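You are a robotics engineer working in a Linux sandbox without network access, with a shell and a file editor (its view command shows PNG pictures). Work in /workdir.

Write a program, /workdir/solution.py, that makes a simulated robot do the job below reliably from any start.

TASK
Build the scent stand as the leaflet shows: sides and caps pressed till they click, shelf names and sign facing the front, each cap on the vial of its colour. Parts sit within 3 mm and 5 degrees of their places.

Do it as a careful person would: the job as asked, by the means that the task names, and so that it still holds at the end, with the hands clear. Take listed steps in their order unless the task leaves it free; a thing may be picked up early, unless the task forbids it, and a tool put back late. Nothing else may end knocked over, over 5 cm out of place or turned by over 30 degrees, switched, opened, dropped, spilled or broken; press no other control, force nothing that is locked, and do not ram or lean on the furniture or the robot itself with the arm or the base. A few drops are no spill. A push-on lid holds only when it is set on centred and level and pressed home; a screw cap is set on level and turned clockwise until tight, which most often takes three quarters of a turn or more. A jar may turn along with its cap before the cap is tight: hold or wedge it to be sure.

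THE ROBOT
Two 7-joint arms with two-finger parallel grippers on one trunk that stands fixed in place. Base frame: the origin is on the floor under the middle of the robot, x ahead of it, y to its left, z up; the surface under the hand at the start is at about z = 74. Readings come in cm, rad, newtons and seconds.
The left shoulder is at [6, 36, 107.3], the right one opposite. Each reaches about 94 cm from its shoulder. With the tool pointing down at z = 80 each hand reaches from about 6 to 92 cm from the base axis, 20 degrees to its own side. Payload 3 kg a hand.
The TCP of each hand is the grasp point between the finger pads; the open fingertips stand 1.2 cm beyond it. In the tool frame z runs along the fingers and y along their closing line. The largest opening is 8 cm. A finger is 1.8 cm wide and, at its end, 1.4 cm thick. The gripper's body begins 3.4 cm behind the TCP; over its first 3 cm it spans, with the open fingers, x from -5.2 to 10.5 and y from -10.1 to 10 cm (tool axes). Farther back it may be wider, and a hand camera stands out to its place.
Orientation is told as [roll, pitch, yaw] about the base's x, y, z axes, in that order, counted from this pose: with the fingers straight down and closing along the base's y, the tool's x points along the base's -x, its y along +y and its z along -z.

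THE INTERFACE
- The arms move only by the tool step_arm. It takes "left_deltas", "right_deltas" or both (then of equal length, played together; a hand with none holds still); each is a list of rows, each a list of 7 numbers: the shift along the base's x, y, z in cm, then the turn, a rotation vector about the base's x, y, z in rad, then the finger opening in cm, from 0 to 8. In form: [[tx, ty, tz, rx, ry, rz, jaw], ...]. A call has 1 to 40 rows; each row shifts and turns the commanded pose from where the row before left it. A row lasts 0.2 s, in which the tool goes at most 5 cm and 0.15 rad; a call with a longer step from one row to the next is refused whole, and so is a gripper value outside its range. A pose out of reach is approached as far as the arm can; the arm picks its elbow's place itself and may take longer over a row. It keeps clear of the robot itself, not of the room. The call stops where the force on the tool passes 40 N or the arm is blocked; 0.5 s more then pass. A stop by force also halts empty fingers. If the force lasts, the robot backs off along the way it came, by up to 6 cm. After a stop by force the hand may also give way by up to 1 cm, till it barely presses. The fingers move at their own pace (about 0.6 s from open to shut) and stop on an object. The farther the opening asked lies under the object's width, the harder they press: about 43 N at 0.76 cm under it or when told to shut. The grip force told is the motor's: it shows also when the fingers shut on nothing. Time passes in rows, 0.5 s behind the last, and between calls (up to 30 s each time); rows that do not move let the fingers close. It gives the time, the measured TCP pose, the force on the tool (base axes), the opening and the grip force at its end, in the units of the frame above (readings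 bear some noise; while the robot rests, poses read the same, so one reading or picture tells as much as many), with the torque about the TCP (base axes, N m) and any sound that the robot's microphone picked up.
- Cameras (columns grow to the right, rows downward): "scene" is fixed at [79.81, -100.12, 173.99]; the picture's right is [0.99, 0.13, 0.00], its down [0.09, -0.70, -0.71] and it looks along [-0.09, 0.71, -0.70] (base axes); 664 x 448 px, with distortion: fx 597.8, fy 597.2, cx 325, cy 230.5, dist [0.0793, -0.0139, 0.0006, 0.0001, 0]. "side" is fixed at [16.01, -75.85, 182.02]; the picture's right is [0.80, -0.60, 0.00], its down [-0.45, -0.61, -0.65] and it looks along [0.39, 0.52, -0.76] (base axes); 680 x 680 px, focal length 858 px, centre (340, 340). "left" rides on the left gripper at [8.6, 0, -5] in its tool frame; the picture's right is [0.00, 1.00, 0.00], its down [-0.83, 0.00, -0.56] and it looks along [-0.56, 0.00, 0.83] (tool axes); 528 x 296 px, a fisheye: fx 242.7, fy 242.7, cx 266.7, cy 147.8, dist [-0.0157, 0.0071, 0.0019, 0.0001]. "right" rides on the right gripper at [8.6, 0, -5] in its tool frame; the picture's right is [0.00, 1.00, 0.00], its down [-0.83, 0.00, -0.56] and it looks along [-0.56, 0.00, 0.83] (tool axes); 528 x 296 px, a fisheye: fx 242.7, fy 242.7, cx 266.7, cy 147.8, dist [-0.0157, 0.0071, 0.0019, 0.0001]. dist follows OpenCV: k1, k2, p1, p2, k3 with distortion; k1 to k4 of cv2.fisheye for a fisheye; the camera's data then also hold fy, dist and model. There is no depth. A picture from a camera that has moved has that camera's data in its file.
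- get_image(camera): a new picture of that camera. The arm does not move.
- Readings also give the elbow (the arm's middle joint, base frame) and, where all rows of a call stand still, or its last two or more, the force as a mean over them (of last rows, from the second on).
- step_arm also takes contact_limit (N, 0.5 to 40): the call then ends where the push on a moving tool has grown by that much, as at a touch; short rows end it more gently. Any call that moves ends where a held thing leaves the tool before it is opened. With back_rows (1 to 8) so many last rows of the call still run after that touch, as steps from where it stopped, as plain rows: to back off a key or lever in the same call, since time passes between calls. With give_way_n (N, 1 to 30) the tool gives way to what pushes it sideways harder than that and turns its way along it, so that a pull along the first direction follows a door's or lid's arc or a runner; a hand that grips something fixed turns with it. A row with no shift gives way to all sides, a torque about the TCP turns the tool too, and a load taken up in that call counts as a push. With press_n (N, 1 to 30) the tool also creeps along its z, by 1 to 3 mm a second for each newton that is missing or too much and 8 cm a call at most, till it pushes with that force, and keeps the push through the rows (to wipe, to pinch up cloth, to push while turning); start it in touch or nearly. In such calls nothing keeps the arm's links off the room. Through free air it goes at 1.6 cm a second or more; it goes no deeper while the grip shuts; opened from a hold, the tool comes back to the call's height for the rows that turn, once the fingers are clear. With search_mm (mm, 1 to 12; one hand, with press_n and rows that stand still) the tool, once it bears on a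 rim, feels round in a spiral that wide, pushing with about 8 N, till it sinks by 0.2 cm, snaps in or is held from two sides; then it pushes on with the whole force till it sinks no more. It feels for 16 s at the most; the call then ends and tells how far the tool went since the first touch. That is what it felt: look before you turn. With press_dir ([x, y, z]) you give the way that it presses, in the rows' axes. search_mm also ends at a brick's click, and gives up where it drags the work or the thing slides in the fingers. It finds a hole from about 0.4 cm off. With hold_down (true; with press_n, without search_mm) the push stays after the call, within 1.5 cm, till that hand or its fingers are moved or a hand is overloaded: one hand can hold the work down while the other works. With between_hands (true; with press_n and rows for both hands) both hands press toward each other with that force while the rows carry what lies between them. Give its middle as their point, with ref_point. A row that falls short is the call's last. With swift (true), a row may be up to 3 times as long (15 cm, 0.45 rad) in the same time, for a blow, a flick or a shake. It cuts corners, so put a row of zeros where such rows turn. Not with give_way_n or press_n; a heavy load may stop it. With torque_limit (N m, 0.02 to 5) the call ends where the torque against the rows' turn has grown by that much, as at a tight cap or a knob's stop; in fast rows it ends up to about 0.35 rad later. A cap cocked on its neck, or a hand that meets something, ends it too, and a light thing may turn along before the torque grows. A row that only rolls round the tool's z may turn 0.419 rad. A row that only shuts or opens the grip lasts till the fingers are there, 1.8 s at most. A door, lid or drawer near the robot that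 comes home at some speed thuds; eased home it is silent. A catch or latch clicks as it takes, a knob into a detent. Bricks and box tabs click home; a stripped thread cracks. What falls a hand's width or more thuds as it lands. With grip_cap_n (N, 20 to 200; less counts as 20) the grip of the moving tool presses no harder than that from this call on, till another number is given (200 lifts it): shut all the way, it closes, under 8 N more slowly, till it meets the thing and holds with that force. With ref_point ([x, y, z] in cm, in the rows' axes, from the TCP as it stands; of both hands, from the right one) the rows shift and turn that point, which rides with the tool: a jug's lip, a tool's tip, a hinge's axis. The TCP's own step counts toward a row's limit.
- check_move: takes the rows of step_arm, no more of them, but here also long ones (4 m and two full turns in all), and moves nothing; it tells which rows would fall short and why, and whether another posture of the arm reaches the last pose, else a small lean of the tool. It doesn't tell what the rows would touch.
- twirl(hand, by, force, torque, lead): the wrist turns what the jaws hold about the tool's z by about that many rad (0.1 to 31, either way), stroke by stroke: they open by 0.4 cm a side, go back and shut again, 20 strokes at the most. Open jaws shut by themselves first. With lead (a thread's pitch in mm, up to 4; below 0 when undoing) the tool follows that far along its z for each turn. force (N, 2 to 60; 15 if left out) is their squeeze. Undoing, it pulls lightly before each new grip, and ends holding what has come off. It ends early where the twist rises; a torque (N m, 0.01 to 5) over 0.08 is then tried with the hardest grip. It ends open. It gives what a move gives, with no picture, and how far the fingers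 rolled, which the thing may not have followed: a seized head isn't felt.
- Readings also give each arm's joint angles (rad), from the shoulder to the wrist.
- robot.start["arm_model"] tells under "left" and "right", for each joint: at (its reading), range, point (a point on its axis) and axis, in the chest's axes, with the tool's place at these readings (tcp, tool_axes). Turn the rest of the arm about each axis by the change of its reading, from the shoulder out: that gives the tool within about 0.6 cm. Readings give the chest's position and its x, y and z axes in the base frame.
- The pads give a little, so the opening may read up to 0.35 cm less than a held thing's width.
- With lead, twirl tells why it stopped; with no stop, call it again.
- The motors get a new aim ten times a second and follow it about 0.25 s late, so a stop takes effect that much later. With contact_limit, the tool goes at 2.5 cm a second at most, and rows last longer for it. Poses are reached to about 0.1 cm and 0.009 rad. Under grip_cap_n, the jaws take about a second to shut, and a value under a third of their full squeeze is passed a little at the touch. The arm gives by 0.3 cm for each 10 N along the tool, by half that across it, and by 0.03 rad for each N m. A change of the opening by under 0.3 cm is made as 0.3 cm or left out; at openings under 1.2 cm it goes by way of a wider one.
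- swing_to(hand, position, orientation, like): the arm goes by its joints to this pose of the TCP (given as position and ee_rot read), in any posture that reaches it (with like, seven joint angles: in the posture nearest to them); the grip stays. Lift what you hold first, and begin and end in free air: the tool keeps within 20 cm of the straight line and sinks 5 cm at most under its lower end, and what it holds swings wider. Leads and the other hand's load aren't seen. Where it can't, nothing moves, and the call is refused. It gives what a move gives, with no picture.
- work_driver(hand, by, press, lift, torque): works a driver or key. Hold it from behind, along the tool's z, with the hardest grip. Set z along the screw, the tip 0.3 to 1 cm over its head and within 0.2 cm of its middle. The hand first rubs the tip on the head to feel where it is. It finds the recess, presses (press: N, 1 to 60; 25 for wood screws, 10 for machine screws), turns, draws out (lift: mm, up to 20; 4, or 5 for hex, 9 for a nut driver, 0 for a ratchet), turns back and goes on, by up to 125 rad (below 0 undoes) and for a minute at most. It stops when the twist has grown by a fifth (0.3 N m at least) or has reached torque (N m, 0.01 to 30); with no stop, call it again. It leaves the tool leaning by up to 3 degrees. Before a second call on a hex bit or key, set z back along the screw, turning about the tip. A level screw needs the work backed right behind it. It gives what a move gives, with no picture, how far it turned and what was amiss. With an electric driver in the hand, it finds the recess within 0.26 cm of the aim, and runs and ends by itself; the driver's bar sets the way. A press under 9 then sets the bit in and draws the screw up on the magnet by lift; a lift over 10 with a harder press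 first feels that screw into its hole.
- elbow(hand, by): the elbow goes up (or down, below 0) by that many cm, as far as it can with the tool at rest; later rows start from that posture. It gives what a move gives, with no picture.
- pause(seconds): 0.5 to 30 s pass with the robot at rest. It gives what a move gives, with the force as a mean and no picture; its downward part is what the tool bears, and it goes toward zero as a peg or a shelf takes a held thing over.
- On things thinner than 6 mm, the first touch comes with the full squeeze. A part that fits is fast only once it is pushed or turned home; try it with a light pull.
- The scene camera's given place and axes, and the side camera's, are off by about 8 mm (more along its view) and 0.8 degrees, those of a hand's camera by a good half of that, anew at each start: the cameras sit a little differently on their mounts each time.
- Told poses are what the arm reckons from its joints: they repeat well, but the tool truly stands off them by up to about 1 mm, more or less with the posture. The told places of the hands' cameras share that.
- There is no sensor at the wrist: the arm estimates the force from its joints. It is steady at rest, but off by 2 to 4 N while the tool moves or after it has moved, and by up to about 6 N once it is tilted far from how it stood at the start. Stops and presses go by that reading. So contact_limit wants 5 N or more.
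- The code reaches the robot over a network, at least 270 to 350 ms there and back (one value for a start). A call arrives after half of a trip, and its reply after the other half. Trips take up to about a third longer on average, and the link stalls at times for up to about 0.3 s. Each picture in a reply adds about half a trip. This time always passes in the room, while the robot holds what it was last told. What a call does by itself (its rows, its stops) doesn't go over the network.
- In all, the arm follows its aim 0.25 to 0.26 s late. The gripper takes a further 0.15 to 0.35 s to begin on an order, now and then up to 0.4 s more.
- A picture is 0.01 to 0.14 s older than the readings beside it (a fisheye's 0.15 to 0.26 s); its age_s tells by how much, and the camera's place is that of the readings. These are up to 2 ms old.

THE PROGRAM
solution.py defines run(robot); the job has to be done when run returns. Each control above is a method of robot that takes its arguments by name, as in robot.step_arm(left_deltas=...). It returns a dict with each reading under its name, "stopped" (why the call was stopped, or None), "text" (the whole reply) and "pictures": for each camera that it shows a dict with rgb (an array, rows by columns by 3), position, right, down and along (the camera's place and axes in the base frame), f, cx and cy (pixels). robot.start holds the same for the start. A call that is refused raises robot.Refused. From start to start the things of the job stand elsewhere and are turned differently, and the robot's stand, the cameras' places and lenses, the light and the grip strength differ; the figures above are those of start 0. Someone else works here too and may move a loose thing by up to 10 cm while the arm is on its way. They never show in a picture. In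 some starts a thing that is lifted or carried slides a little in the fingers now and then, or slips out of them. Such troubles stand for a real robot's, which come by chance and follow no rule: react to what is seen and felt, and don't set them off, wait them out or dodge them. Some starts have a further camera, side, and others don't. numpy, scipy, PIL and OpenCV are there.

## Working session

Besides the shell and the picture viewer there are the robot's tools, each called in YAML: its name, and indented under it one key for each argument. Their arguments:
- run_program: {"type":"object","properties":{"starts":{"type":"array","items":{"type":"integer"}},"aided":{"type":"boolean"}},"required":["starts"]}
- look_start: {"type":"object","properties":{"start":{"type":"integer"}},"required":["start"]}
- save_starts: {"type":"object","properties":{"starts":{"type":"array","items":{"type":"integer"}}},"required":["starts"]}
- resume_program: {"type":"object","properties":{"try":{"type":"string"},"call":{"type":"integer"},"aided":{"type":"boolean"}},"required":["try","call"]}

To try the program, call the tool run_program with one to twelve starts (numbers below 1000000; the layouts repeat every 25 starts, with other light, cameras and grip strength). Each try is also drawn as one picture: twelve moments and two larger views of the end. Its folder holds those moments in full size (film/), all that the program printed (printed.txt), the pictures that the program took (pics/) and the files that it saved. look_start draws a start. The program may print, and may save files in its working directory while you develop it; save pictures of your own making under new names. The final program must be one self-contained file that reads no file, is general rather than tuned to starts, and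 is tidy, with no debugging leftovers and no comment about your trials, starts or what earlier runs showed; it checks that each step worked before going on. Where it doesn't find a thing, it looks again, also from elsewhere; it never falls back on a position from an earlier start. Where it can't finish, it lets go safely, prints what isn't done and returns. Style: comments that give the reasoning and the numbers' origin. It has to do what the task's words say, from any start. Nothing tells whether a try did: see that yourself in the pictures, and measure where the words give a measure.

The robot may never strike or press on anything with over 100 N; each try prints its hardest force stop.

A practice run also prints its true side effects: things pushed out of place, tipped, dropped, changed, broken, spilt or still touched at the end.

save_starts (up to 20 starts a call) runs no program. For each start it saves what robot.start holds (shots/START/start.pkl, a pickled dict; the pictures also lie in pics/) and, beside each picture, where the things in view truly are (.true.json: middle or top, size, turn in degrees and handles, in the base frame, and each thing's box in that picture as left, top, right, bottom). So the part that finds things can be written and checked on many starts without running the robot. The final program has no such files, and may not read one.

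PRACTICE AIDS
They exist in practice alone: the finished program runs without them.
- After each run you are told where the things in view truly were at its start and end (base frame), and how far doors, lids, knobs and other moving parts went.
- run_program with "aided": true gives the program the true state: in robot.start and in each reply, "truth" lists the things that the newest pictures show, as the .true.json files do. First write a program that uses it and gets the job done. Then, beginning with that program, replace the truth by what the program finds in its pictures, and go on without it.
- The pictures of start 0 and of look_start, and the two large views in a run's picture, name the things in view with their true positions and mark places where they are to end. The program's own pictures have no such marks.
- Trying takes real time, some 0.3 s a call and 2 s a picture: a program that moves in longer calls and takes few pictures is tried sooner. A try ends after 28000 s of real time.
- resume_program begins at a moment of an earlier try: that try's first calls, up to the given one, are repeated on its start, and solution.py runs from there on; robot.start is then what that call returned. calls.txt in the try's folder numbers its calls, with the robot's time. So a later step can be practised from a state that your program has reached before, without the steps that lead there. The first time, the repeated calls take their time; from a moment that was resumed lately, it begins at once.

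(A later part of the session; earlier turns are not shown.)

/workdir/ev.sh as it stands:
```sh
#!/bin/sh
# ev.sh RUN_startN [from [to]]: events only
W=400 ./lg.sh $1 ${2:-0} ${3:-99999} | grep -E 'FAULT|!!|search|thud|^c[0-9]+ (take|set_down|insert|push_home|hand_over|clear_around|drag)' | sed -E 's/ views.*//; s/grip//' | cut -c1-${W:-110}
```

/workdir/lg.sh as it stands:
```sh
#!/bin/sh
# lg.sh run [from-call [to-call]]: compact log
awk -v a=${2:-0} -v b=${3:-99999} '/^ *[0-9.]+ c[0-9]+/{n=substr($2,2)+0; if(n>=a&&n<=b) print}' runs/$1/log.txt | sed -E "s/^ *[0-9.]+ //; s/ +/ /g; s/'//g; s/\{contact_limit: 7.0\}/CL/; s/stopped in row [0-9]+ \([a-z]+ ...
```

run_program:
  starts: [76,77,78,80,81,83]

```text
start 76: the program ran to its end; ended at 2953 s after 1017 calls; force stops 0; side effects: none; picture: runs/028_start76/film.png
truly, at the start (base frame, cm): stand board middle [70.0, -8.7, 74.9], turned -88.0 degrees; brown shelf middle [69.0, 18.7, 74.9], turned 4.0 degrees; orange vial middle [87.6, -35.9, 76.9], turned -21.0 degrees; blue vial middle [74.1, -27.8, 76.9], turned 8.0 degrees; pink shelf middle [87.3, -8.7, 74.9], turned -89.0 degrees; red vial middle [72.8, -41.1, 76.9], turned -14.0 degrees; purple vial middle [84.7, -45.0, 76.9], turned 16.0 degrees; cream shelf middle [78.9, 8.5, 74.9], turned -9.0 degrees; yellow vial middle [79.6, -38.8, 76.9], turned -11.0 degrees; green vial middle [85.7, -29.8, 76.9], turned 120.0 degrees; name board middle [72.0, -23.0, 76.1], turned -180.0 degrees; stepped side middle [78.4, 32.8, 82.5], turned -81.0 degrees; stepped side middle [79.4, 26.9, 82.5], turned -81.0 degrees; orange cap middle [51.8, -30.8, 74.9], turned -102.0 degrees; blue cap middle [56.3, -40.8, 74.9], turned -44.0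 degrees; red cap middle [75.0, -33.2, 74.9], turned -61.0 degrees
truly, at the end (base frame, cm): stand board middle [70.0, -8.7, 74.9], turned -88.0 degrees; brown shelf middle [64.0, -9.0, 78.5], turned -88.0 degrees; orange vial middle [63.9, -4.9, 81.3], turned -32.0 degrees; blue vial middle [64.2, -13.0, 81.3], turned 170.0 degrees; pink shelf middle [69.2, -8.7, 81.5], turned -88.0 degrees; red vial middle [69.1, -4.7, 84.3], turned 0.0 degrees; purple vial middle [69.4, -12.8, 84.3], turned 31.0 degrees; cream shelf middle [74.4, -8.5, 84.5], turned -88.0 degrees; yellow vial middle [74.3, -4.5, 87.3], turned -148.0 degrees; green vial middle [74.7, -12.5, 87.3], turned 126.0 degrees; name board middle [77.9, -8.4, 91.4], turned -88.0 degrees; stepped side middle [70.4, -17.1, 82.7], turned -88.0 degrees; stepped side middle [69.7, -0.2, 82.7], turned -88.0 degrees; orange cap middle [63.9, -4.9, 83.8], turned 14.0 degrees; blue cap middle [64.2, -13.0, 83.8], turned -12.0 degrees; red cap middle [69.1, -4.7, 86.8], turned -93.0 degrees

start 77: the program ran to its end; ended at 2187 s after 762 calls; force stops 0; side effects: none; picture: runs/028_start77/film.png
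truly, at the start (base frame, cm): stand board middle [67.2, -3.0, 74.9], turned 161.0 degrees; brown shelf middle [71.6, 21.8, 74.9], turned -7.0 degrees; orange vial middle [86.9, -23.4, 76.9], turned -15.0 degrees; blue vial middle [72.1, -22.9, 76.9], turned 1.0 degrees; pink shelf middle [86.5, -5.2, 74.9], turned -90.0 degrees; red vial middle [80.8, -29.9, 76.9], turned 17.0 degrees; purple vial middle [91.9, -34.4, 76.9], turned 2.0 degrees; cream shelf middle [72.0, 13.3, 74.9], turned 0.0 degrees; yellow vial middle [74.5, -32.6, 76.9], turned -12.0 degrees; green vial middle [81.8, -24.7, 76.9], turned 3.0 degrees; name board middle [73.2, -18.8, 76.1], turned 180.0 degrees; stepped side middle [62.5, 36.8, 82.5], turned -104.0 degrees; stepped side middle [61.1, 30.9, 82.5], turned -104.0 degrees; orange cap middle [52.7, -32.0, 74.9], turned -154.0 degrees; blue cap middle [72.4, -41.7, 74.9], turned 102.0 degrees; red cap middle [66.8, -25.7, 74.9], turned -79.0 degrees
truly, at the end (base frame, cm): stand board middle [67.2, -3.0, 74.9], turned 161.0 degrees; brown shelf middle [69.2, 2.8, 78.5], turned 161.0 degrees; orange vial middle [73.1, 1.5, 81.3], turned 38.0 degrees; blue vial middle [65.5, 4.1, 81.3], turned 134.0 degrees; pink shelf middle [67.6, -2.2, 81.5], turned 161.0 degrees; red vial middle [71.4, -3.6, 84.3], turned -153.0 degrees; purple vial middle [63.8, -0.9, 84.3], turned -93.0 degrees; cream shelf middle [65.9, -7.1, 84.5], turned 161.0 degrees; yellow vial middle [69.7, -8.4, 87.3], turned -40.0 degrees; green vial middle [62.1, -5.8, 87.3], turned 172.0 degrees; name board middle [64.7, -10.4, 91.4], turned 161.0 degrees; stepped side middle [59.2, -0.3, 82.7], turned 162.0 degrees; stepped side middle [75.3, -5.7, 82.7],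 turned 161.0 degrees; orange cap middle [73.1, 1.5, 83.8], turned 146.0 degrees; blue cap middle [65.5, 4.1, 83.8], turned 149.0 degrees; red cap middle [71.4, -3.6, 86.8], turned 153.0 degrees

start 78: the program ran to its end; ended at 2640 s after 957 calls; force stops 0; side effects: none; picture: runs/028_start78/film.png
truly, at the start (base frame, cm): stand board middle [71.0, -3.0, 74.9], turned -90.0 degrees; brown shelf middle [65.3, 21.0, 74.9], turned 5.0 degrees; orange vial middle [85.9, -27.3, 76.9], turned 62.0 degrees; blue vial middle [74.2, -23.7, 76.9], turned -35.0 degrees; pink shelf middle [85.0, -2.3, 74.9], turned -89.0 degrees; red vial middle [73.2, -37.0, 76.9], turned 157.0 degrees; purple vial middle [81.1, -40.4, 76.9], turned 18.0 degrees; cream shelf middle [74.9, 12.9, 74.9], turned 0.0 degrees; yellow vial middle [82.3, -32.5, 76.9], turned 5.0 degrees; green vial middle [73.5, -30.4, 76.9], turned -14.0 degrees; name board middle [75.4, -18.0, 76.1], turned 174.0 degrees; stepped side middle [73.7, 38.4, 82.5], turned -116.0 degrees; stepped side middle [71.1, 33.0, 82.5], turned -116.0 degrees; orange cap middle [53.3, -25.3, 74.9], turned -71.0 degrees; blue cap middle [62.3, -30.6, 74.9], turned -66.0 degrees; red cap middle [56.2, -14.2, 74.9], turned -109.0 degrees
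truly, at the end (base frame, cm): stand board middle [71.0, -2.9, 74.9], turned -90.0 degrees; brown shelf middle [64.8, -2.9, 78.5], turned -90.0 degrees; orange vial middle [64.9, 1.2, 81.3], turned 47.0 degrees; blue vial middle [64.8, -6.8, 81.3], turned -99.0 degrees; pink shelf middle [70.0, -3.0, 81.5], turned -90.0 degrees; red vial middle [70.1, 1.0, 84.3], turned -148.0 degrees; purple vial middle [70.1, -7.0, 84.3], turned 26.0 degrees; cream shelf middle [75.3, -3.0, 84.5], turned -90.0 degrees; yellow vial middle [75.4, 1.0, 87.3], turned -171.0 degrees; green vial middle [75.4, -7.0, 87.3], turned 27.0 degrees; name board middle [78.7, -2.9, 91.4], turned -90.0 degrees; stepped side middle [70.9, -11.4, 82.7], turned -90.0 degrees; stepped side middle [71.0, 5.6, 82.7], turned -90.0 degrees; orange cap middle [64.9, 1.2, 83.8], turned -95.0 degrees; blue cap middle [64.8, -6.8, 83.8], turned -53.0 degrees; red cap middle [70.1, 1.0, 86.8], turned -146.0 degrees

start 80: the program ran to its end; ended at 940 s after 221 calls; force stops 0; side effects: none; picture: runs/028_start80/film.png
truly, at the start (base frame, cm): stand board middle [64.2, -6.6, 74.9], turned 177.0 degrees; brown shelf middle [74.2, 16.7, 74.9], turned -1.0 degrees; orange vial middle [85.7, -27.4, 76.9], turned 1.0 degrees; blue vial middle [73.4, -29.7, 76.9], turned 7.0 degrees; pink shelf middle [82.7, -9.4, 74.9], turned 106.0 degrees; red vial middle [68.7, -46.4, 76.9], turned 97.0 degrees; purple vial middle [75.8, -44.6, 76.9], turned -141.0 degrees; cream shelf middle [68.3, 7.6, 74.9], turned 0.0 degrees; yellow vial middle [78.5, -36.6, 76.9], turned 37.0 degrees; green vial middle [78.8, -31.0, 76.9], turned 11.0 degrees; name board middle [70.7, -24.7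, 76.1], turned -179.0 degrees; stepped side middle [72.2, 32.3, 82.5], turned -97.0 degrees; stepped side middle [71.5, 26.3, 82.5], turned -97.0 degrees; orange cap middle [50.1, -25.7, 74.9], turned -107.0 degrees; blue cap middle [55.5, -31.0, 74.9], turned -72.0 degrees; red cap middle [66.1, -29.2, 74.9], turned -97.0 degrees
truly, at the end (base frame, cm): stand board middle [64.2, -6.6, 74.9], turned 177.0 degrees; brown shelf middle [74.2, 16.7, 74.9], turned -1.0 degrees; orange vial middle [47.5, 15.0, 76.9], turned 112.0 degrees; blue vial middle [73.4, -29.7, 76.9], turned 7.0 degrees; pink shelf middle [40.3, -2.4, 74.9], turned -90.0 degrees; red vial middle [68.7, -46.4, 76.9], turned 97.0 degrees; purple vial middle [75.8, -44.6, 76.9], turned -141.0 degrees; cream shelf middle [68.3, 7.6, 74.9], turned 0.0 degrees; yellow vial middle [78.5, -36.6, 76.9], turned 37.0 degrees; green vial middle [78.8, -31.0, 76.9], turned 11.0 degrees; name board middle [70.7, -24.7, 76.1], turned -179.0 degrees; stepped side middle [72.2, 32.3, 82.5], turned -97.0 degrees; stepped side middle [71.5, 26.3, 82.5], turned -97.0 degrees; orange cap middle [50.1, -25.7, 74.9], turned -107.0 degrees; blue cap middle [55.5, -31.0, 74.9], turned -72.0 degrees; red cap middle [66.1, -29.2, 74.9], turned -97.0 degrees
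Not finished: the left arm fell short.  Not in place: left side, right side, brown shelf, pink shelf, cream shelf, sign, orange vial, blue vial, red vial, purple vial, yellow vial, green vial, orange cap, blue cap, red cap, purple cap, yellow cap, green cap.

start 81: the program ran to its end; ended at 1294 s after 385 calls; force stops 0; side effects: none; picture: runs/028_start81/film.png
truly, at the start (base frame, cm): stand board middle [55.4, 7.6, 74.9], turned -13.0 degrees; brown shelf middle [61.9, 31.1, 74.9], turned -7.0 degrees; orange vial middle [72.9, -21.7, 76.9], turned -6.0 degrees; blue vial middle [61.5, -13.4, 76.9], turned 6.0 degrees; pink shelf middle [73.3, 8.1, 74.9], turned -85.0 degrees; red vial middle [68.1, -19.5, 76.9], turned -6.0 degrees; purple vial middle [82.8, -19.2, 76.9], turned 16.0 degrees; cream shelf middle [62.0, 23.3, 74.9], turned 0.0 degrees; yellow vial middle [62.8, -19.3, 76.9], turned -158.0 degrees; green vial middle [75.0, -15.4, 76.9], turned -30.0 degrees; name board middle [67.2, -8.5, 76.1], turned -176.0 degrees; stepped side middle [53.1, 48.2, 82.5], turned -85.0 degrees; stepped side middle [53.6, 42.2, 82.5], turned -85.0 degrees; orange cap middle [42.6, -11.7, 74.9], turned -31.0 degrees; blue cap middle [68.1, -13.5, 74.9], turned -109.0 degrees; red cap middle [51.4, -8.9, 74.9], turned -72.0 degrees
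truly, at the end (base frame, cm): stand board middle [55.4, 7.7, 74.9], turned -13.0 degrees; brown shelf middle [54.0, 1.7, 78.5], turned -13.0 degrees; orange vial middle [72.9, -21.7, 76.9], turned -6.0 degrees; blue vial middle [61.4, -14.1, 76.9], turned 10.0 degrees; pink shelf middle [72.1, 7.6, 75.8], turned -77.0 degrees; red vial middle [68.1, -19.5, 76.9], turned -6.0 degrees; purple vial middle [82.8, -19.2, 76.9], turned 16.0 degrees; cream shelf middle [30.0, 7.6, 74.9], turned -90.0 degrees; yellow vial middle [62.8, -19.3, 76.9], turned -158.0 degrees; green vial middle [75.0, -15.4, 76.9], turned -30.0 degrees; name board middle [66.7, -9.9, 74.9], turned 176.0 degrees; stepped side middle [63.7, 5.7, 82.7], turned -13.0 degrees; stepped side middle [47.1, 9.6, 82.7], turned -13.0 degrees; orange cap middle [42.6, -11.7, 74.9], turned -31.0 degrees; blue cap middle [68.0, -16.6, 74.9], turned -107.0 degrees; red cap middle [51.4, -8.9, 74.9], turned -72.0 degrees
Not finished: no hand can get at the pink shelf.  Not in place: pink shelf, cream shelf, sign, orange vial, blue vial, red vial, purple vial, yellow vial, green vial, orange cap, blue cap, red cap, purple cap, yellow cap, green cap.

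start 83: the program ran to its end; ended at 1749 s after 586 calls; force stops 0; side effects: none; picture: runs/028_start83/film.png
truly, at the start (base frame, cm): stand board middle [69.3, -2.6, 74.9], turned -86.0 degrees; brown shelf middle [77.6, 20.0, 74.9], turned -2.0 degrees; orange vial middle [86.2, -25.9, 76.9], turned -148.0 degrees; blue vial middle [72.2, -24.6, 76.9], turned -1.0 degrees; pink shelf middle [85.2, -3.2, 74.9], turned -91.0 degrees; red vial middle [74.4, -41.1, 76.9], turned -35.0 degrees; purple vial middle [76.2, -35.4, 76.9], turned -20.0 degrees; cream shelf middle [72.0, 13.3, 74.9], turned 0.0 degrees; yellow vial middle [76.1, -30.3, 76.9], turned -3.0 degrees; green vial middle [80.0, -24.5, 76.9], turned -10.0 degrees; name board middle [73.7, -18.3, 76.1], turned 172.0 degrees; stepped side middle [63.6, 38.3, 82.5], turned -73.0 degrees; stepped side middle [65.4, 32.6, 82.5], turned -73.0 degrees; orange cap middle [58.2, -30.2, 74.9], turned -101.0 degrees; blue cap middle [51.9, -30.6, 74.9], turned 18.0 degrees; red cap middle [54.5, -21.1, 74.9], turned -106.0 degrees
truly, at the end (base frame, cm): stand board middle [69.2, -2.6, 74.9], turned -86.0 degrees; brown shelf middle [63.1, -3.1, 78.5], turned -86.0 degrees; orange vial middle [86.2, -25.9, 76.9], turned -148.0 degrees; blue vial middle [72.2, -24.6, 76.9], turned -1.0 degrees; pink shelf middle [68.3, -2.7, 81.5], turned -86.0 degrees; red vial middle [74.4, -41.1, 76.9], turned -35.0 degrees; purple vial middle [76.2, -35.4, 76.9], turned -20.0 degrees; cream shelf middle [73.5, -2.3, 84.5], turned -86.0 degrees; yellow vial middle [76.1, -30.3, 76.9], turned -3.0 degrees; green vial middle [80.0, -24.5, 76.9], turned -10.0 degrees; name board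 middle [52.5, 0.1, 74.9], turned 86.0 degrees; stepped side middle [69.8, -11.1, 82.7], turned -86.0 degrees; stepped side middle [68.6, 5.9, 82.7], turned -86.0 degrees; orange cap middle [58.2, -30.2, 74.9], turned -101.0 degrees; blue cap middle [51.9, -30.6, 74.9], turned 18.0 degrees; red cap middle [54.5, -21.1, 74.9], turned -106.0 degrees
Not finished: the sign would not go to its place.  Not in place: sign, orange vial, blue vial, red vial, purple vial, yellow vial, green vial, orange cap, blue cap, red cap, purple cap, yellow cap, green cap.
```

```bash
cd /workdir && for s in 76 77 78 80 81 83; do echo -n "$s faults $(grep -c FAULT runs/028_start$s/log.txt) troubles $(grep -c '!!' runs/028_start$s/log.txt); "; done; echo; echo == 80; ./ev.sh 028_start80 | head -24; grep -m2 'short' runs/028_start80/log.txt | cut -c1-420; echo == 81; ./ev.sh 028_start81 150 | head -24; echo == 83; ./ev.sh 028_start83 330 | head -40
```

```text
76 faults 9 troubles 13; 77 faults 5 troubles 5; 78 faults 9 troubles 11; 80 faults 0 troubles 8; 81 faults 3 troubles 10; 83 faults 5 troubles 8; 
== 80
c36 take pink shelf right 1.00 h16 l16 > h180 l16 [0 .2 2.4][40 -2 74]
c44 set_down right 1.00 h16 l16 > h180 l16 [0 .2 2.4][40 -2 74]
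c52 take orange vial right .20 h23 l15 > h135 l15 [-.1 0 4.0][48 15 74]
c59 set_down right .20 h23 l15 > h135 l15 [-.1 0 4.0][48 15 74]
c67 take left side left .42 h-7 l35 > h-93 l35 [0 2.7 6.8][73 -7 76]
c69 !! take the left arm fell short
c82 search left side .70 [71.5 26.3 82.6] up[0 .0 1.0]
c88 search left side .74 [71.5 26.3 82.5] up[0 0 1.0]
c88 take left side left .40 h-6 l35 > h-93 l35 [0 2.7 6.8][73 -7 76]
c90 !! take the left arm fell short
c103 search left side .69 [71.5 26.3 82.5] up[0 0 1.0]
c109 search left side .74 [71.5 26.4 82.5] up[0 0 1.0]
c109 take left side left .39 h-6 l35 > h-93 l35 [0 2.7 6.8][73 -7 76]
c111 !! take the left arm fell short
c124 search left side .74 [71.5 26.3 82.5] up[0 0 1.0]
c130 search left side .76 [71.5 26.3 82.5] up[0 0 1.0]
c130 take left side left .40 h-6 l35 > h-93 l35 [0 2.7 6.8][73 -7 76]
c132 !! take the left arm fell short
c145 search left side .72 [71.5 26.3 82.5] up[0 .0 1.0]
c151 search left side .75 [71.7 26.4 81.9] up[0 .0 1.0]
c151 take left side left .40 h-6 l35 > h-93 l35 [0 2.7 6.8][73 -7 76]
c153 !! take the left arm fell short
c166 search left side .72 [71.5 26.3 82.5] up[0 0 1.0]
c172 search left side .75 [71.6 26.3 81.9] up[0 .0 1.0]
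 250.6 c69      l  [69.11 39.15 97.61] F [-1.3 1.8 2.1] open 2.5  Q[-1.37 1.21 1.55 2.07 -1.51 1.03 -3.64] left hand out of reach, approached as far as the arm can: row 33 (row 33: joint 7 at its end (1 is at the shoulder); short by 1.0 cm and 0.122 rad)
 250.6 c69 !! take the left arm fell short
== 81
c150 insert left 1.00 h-7 l-5 > h-13 l-5 [.1 0 1.6][54 2 78]
c160 take pink shelf right .80 h5 l4 > h180 l4 [8.1 -.1 2.2][30 2 74]
c168 set_down right .80 h5 l4 > h180 l4 [8.1 -.1 2.2][30 2 74]
c169 FAULT pink shelf .20 [72.6 7.6 89.6]
c170 r [73.59 -.55 90.80] F [-.9 -.6 0] open 6.84 heard: thud
c173 !! set_down the pink shelf slipped out of the fingers
c185 search pink shelf .75 [72.1 7.5 75.8] up[0 .4 .9]
c194 search pink shelf .73 [72.1 7.5 75.7] up[0 -.4 -.9]
c194 clear_around pink shelf
c194 take cream shelf left .80 h90 l-16 > h-0 l-16 [0 .2 2.4][30 8 74]
c202 set_down left .80 h90 l-16 > h-0 l-16 [0 .2 2.4][30 8 74]
c209 clear_around pink shelf
c209 take sign right .80 h-176 l15 > h0 l15 [0 .0 3.6][50 30 74]
c218 set_down right .80 h-176 l15 > h0 l15 [0 .0 3.6][50 30 74]
c219 FAULT sign .19 [68.2 -8.7 90.9]
c220 r [68.16 -8.70 92.51] F [.3 -.9 -1.6] open 3.0 heard: thud
c223 !! set_down the sign slipped out of the fingers
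c234 search sign .79 [66.7 -9.9 74.9] up[0 -1.0 0]
c241 search sign .78 [66.8 -9.9 74.9] up[0 -1.0 0]
c241 search blue cap .87 [67.9 -16.7 74.9] up[0 0 1.0]
c248 search blue cap .78 [68.0 -16.8 74.9] up[0 0 1.0]
c248 search blue vial .63 [61.5 -14.2 76.9] up[0 0 1.0]
c256 search blue vial .60 [61.5 -14.3 76.9] up[0 0 1.0]
c256 clear_around pink shelf
== 83
c339 take brown shelf left 1.00 h-92 l0 > h-176 l0 [0 .0 2.2][63 -3 78]
c347 insert left 1.00 h-92 l0 > h-176 l0 [0 .0 2.2][63 -3 78]
c348 FAULT brown shelf .26 [77.1 17.6 87.7]
c349 l [77.18 17.62 88.91] F [-1.3 -1.6 -.7] open 6.53 heard: thud
c352 !! insert the brown shelf slipped out of the fingers
c363 search brown shelf .71 [76.6 17.9 75.8] up[0 .4 -.9]
c369 search brown shelf .72 [76.6 17.9 75.8] up[0 .4 .9]
c371 clear_around brown shelf
c371 take cream shelf left .80 h-90 l4 > h180 l4 [0 .1 2.2][40 -20 74]
c379 set_down left .80 h-90 l4 > h180 l4 [0 .1 2.2][40 -20 74]
c387 clear_around brown shelf
c387 !! clear_around no hand can get at the brown shelf
c398 search brown shelf .77 [76.7 18.9 74.9] up[0 0 1.0]
c404 search brown shelf .80 [76.7 18.8 74.9] up[0 0 1.0]
c407 take brown shelf left .80 h1 l0 > h-86 l0 [0 .0 1.5][63 -3 78]
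c415 insert left .80 h1 l0 > h-86 l0 [0 .0 1.5][63 -3 78]
c425 !! insert the brown shelf does not sit in its place
c437 search brown shelf .59 [63.1 -3.2 78.6] up[0 .0 -1.0]
c444 search brown shelf .70 [63.1 -3.2 78.5] up[0 .0 -1.0]
c444 take pink shelf right .92 h91 l-15 > h-86 l-15 [.2 0 1.6][68 -3 81]
c452 insert right .92 h91 l-15 > h-86 l-15 [.2 0 1.6][68 -3 81]
c463 take cream shelf left .80 h-90 l-0 > h-86 l0 [0 .0 1.5][74 -2 84]
c472 insert left .80 h-90 l-0 > h-86 l0 [0 .0 1.5][74 -2 84]
c482 clear_around sign
c482 take purple cap left 1.00 h-117 l-10 > h-30 l-10 [.1 0 1.5][42 -2 74]
c489 set_down left 1.00 h-117 l-10 > h-30 l-10 [.1 0 1.5][42 -2 74]
c496 clear_around sign
c496 take purple cap left 1.00 h150 l10 > h150 l10 [-.1 0 1.5][42 -10 74]
c504 set_down left 1.00 h150 l10 > h150 l10 [-.1 0 1.5][42 -10 74]
c512 clear_around sign
c512 take purple cap left 1.00 h-105 l-10 > h-30 l-10 [.1 0 1.5][42 -2 74]
c519 set_down left 1.00 h-105 l-10 > h-30 l-10 [.1 0 1.5][42 -2 74]
c526 clear_around sign
c526 take purple cap left 1.00 h150 l10 > h150 l10 [-.1 0 1.5][42 -10 74]
c534 set_down left 1.00 h150 l10 > h150 l10 [-.1 0 1.5][42 -10 74]
c541 clear_around sign
c541 take purple cap left 1.00 h-105 l-10 > h-60 l-10 [.1 0 1.5][42 -0 74]
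c548 set_down left 1.00 h-105 l-10 > h-60 l-10 [.1 0 1.5][42 -0 74]
c555 clear_around sign
c555 take purple cap left 1.00 h-60 l-10 > h0 l-10 [.1 0 1.5][42 -8 74]
```

```bash
cd /workdir && ls && cat faults.txt; wc -l src/*.py; cat build.sh
```

```text
__pycache__
build.sh
ev.sh
exp
faults.txt
lg.sh
mont.py
par.sh
pics
resume.txt
runs
shots
solution.py
src
start0
sumry.sh
truth.py
up.py
v
{'random':{'side':.5,'shelf':.5,'sign':.7,'vial':.4,'cap':.35},'seed':1}
   111 src/10_geometry.py
   297 src/20_parts.py
   110 src/25_gripper.py
   278 src/30_sight.py
   290 src/35_finder.py
   236 src/50_arm.py
   298 src/60_planner.py
   242 src/70_scene.py
   401 src/80_job.py
  2263 total
#!/bin/sh
cd /workdir; if [ "$1" = final ]; then cat src/*.py > solution.py; else cat src/*.py exp/trace.py > solution.py; fi; python -m py_compile solution.py && wc -l solution.py; python exp/lint.py
```

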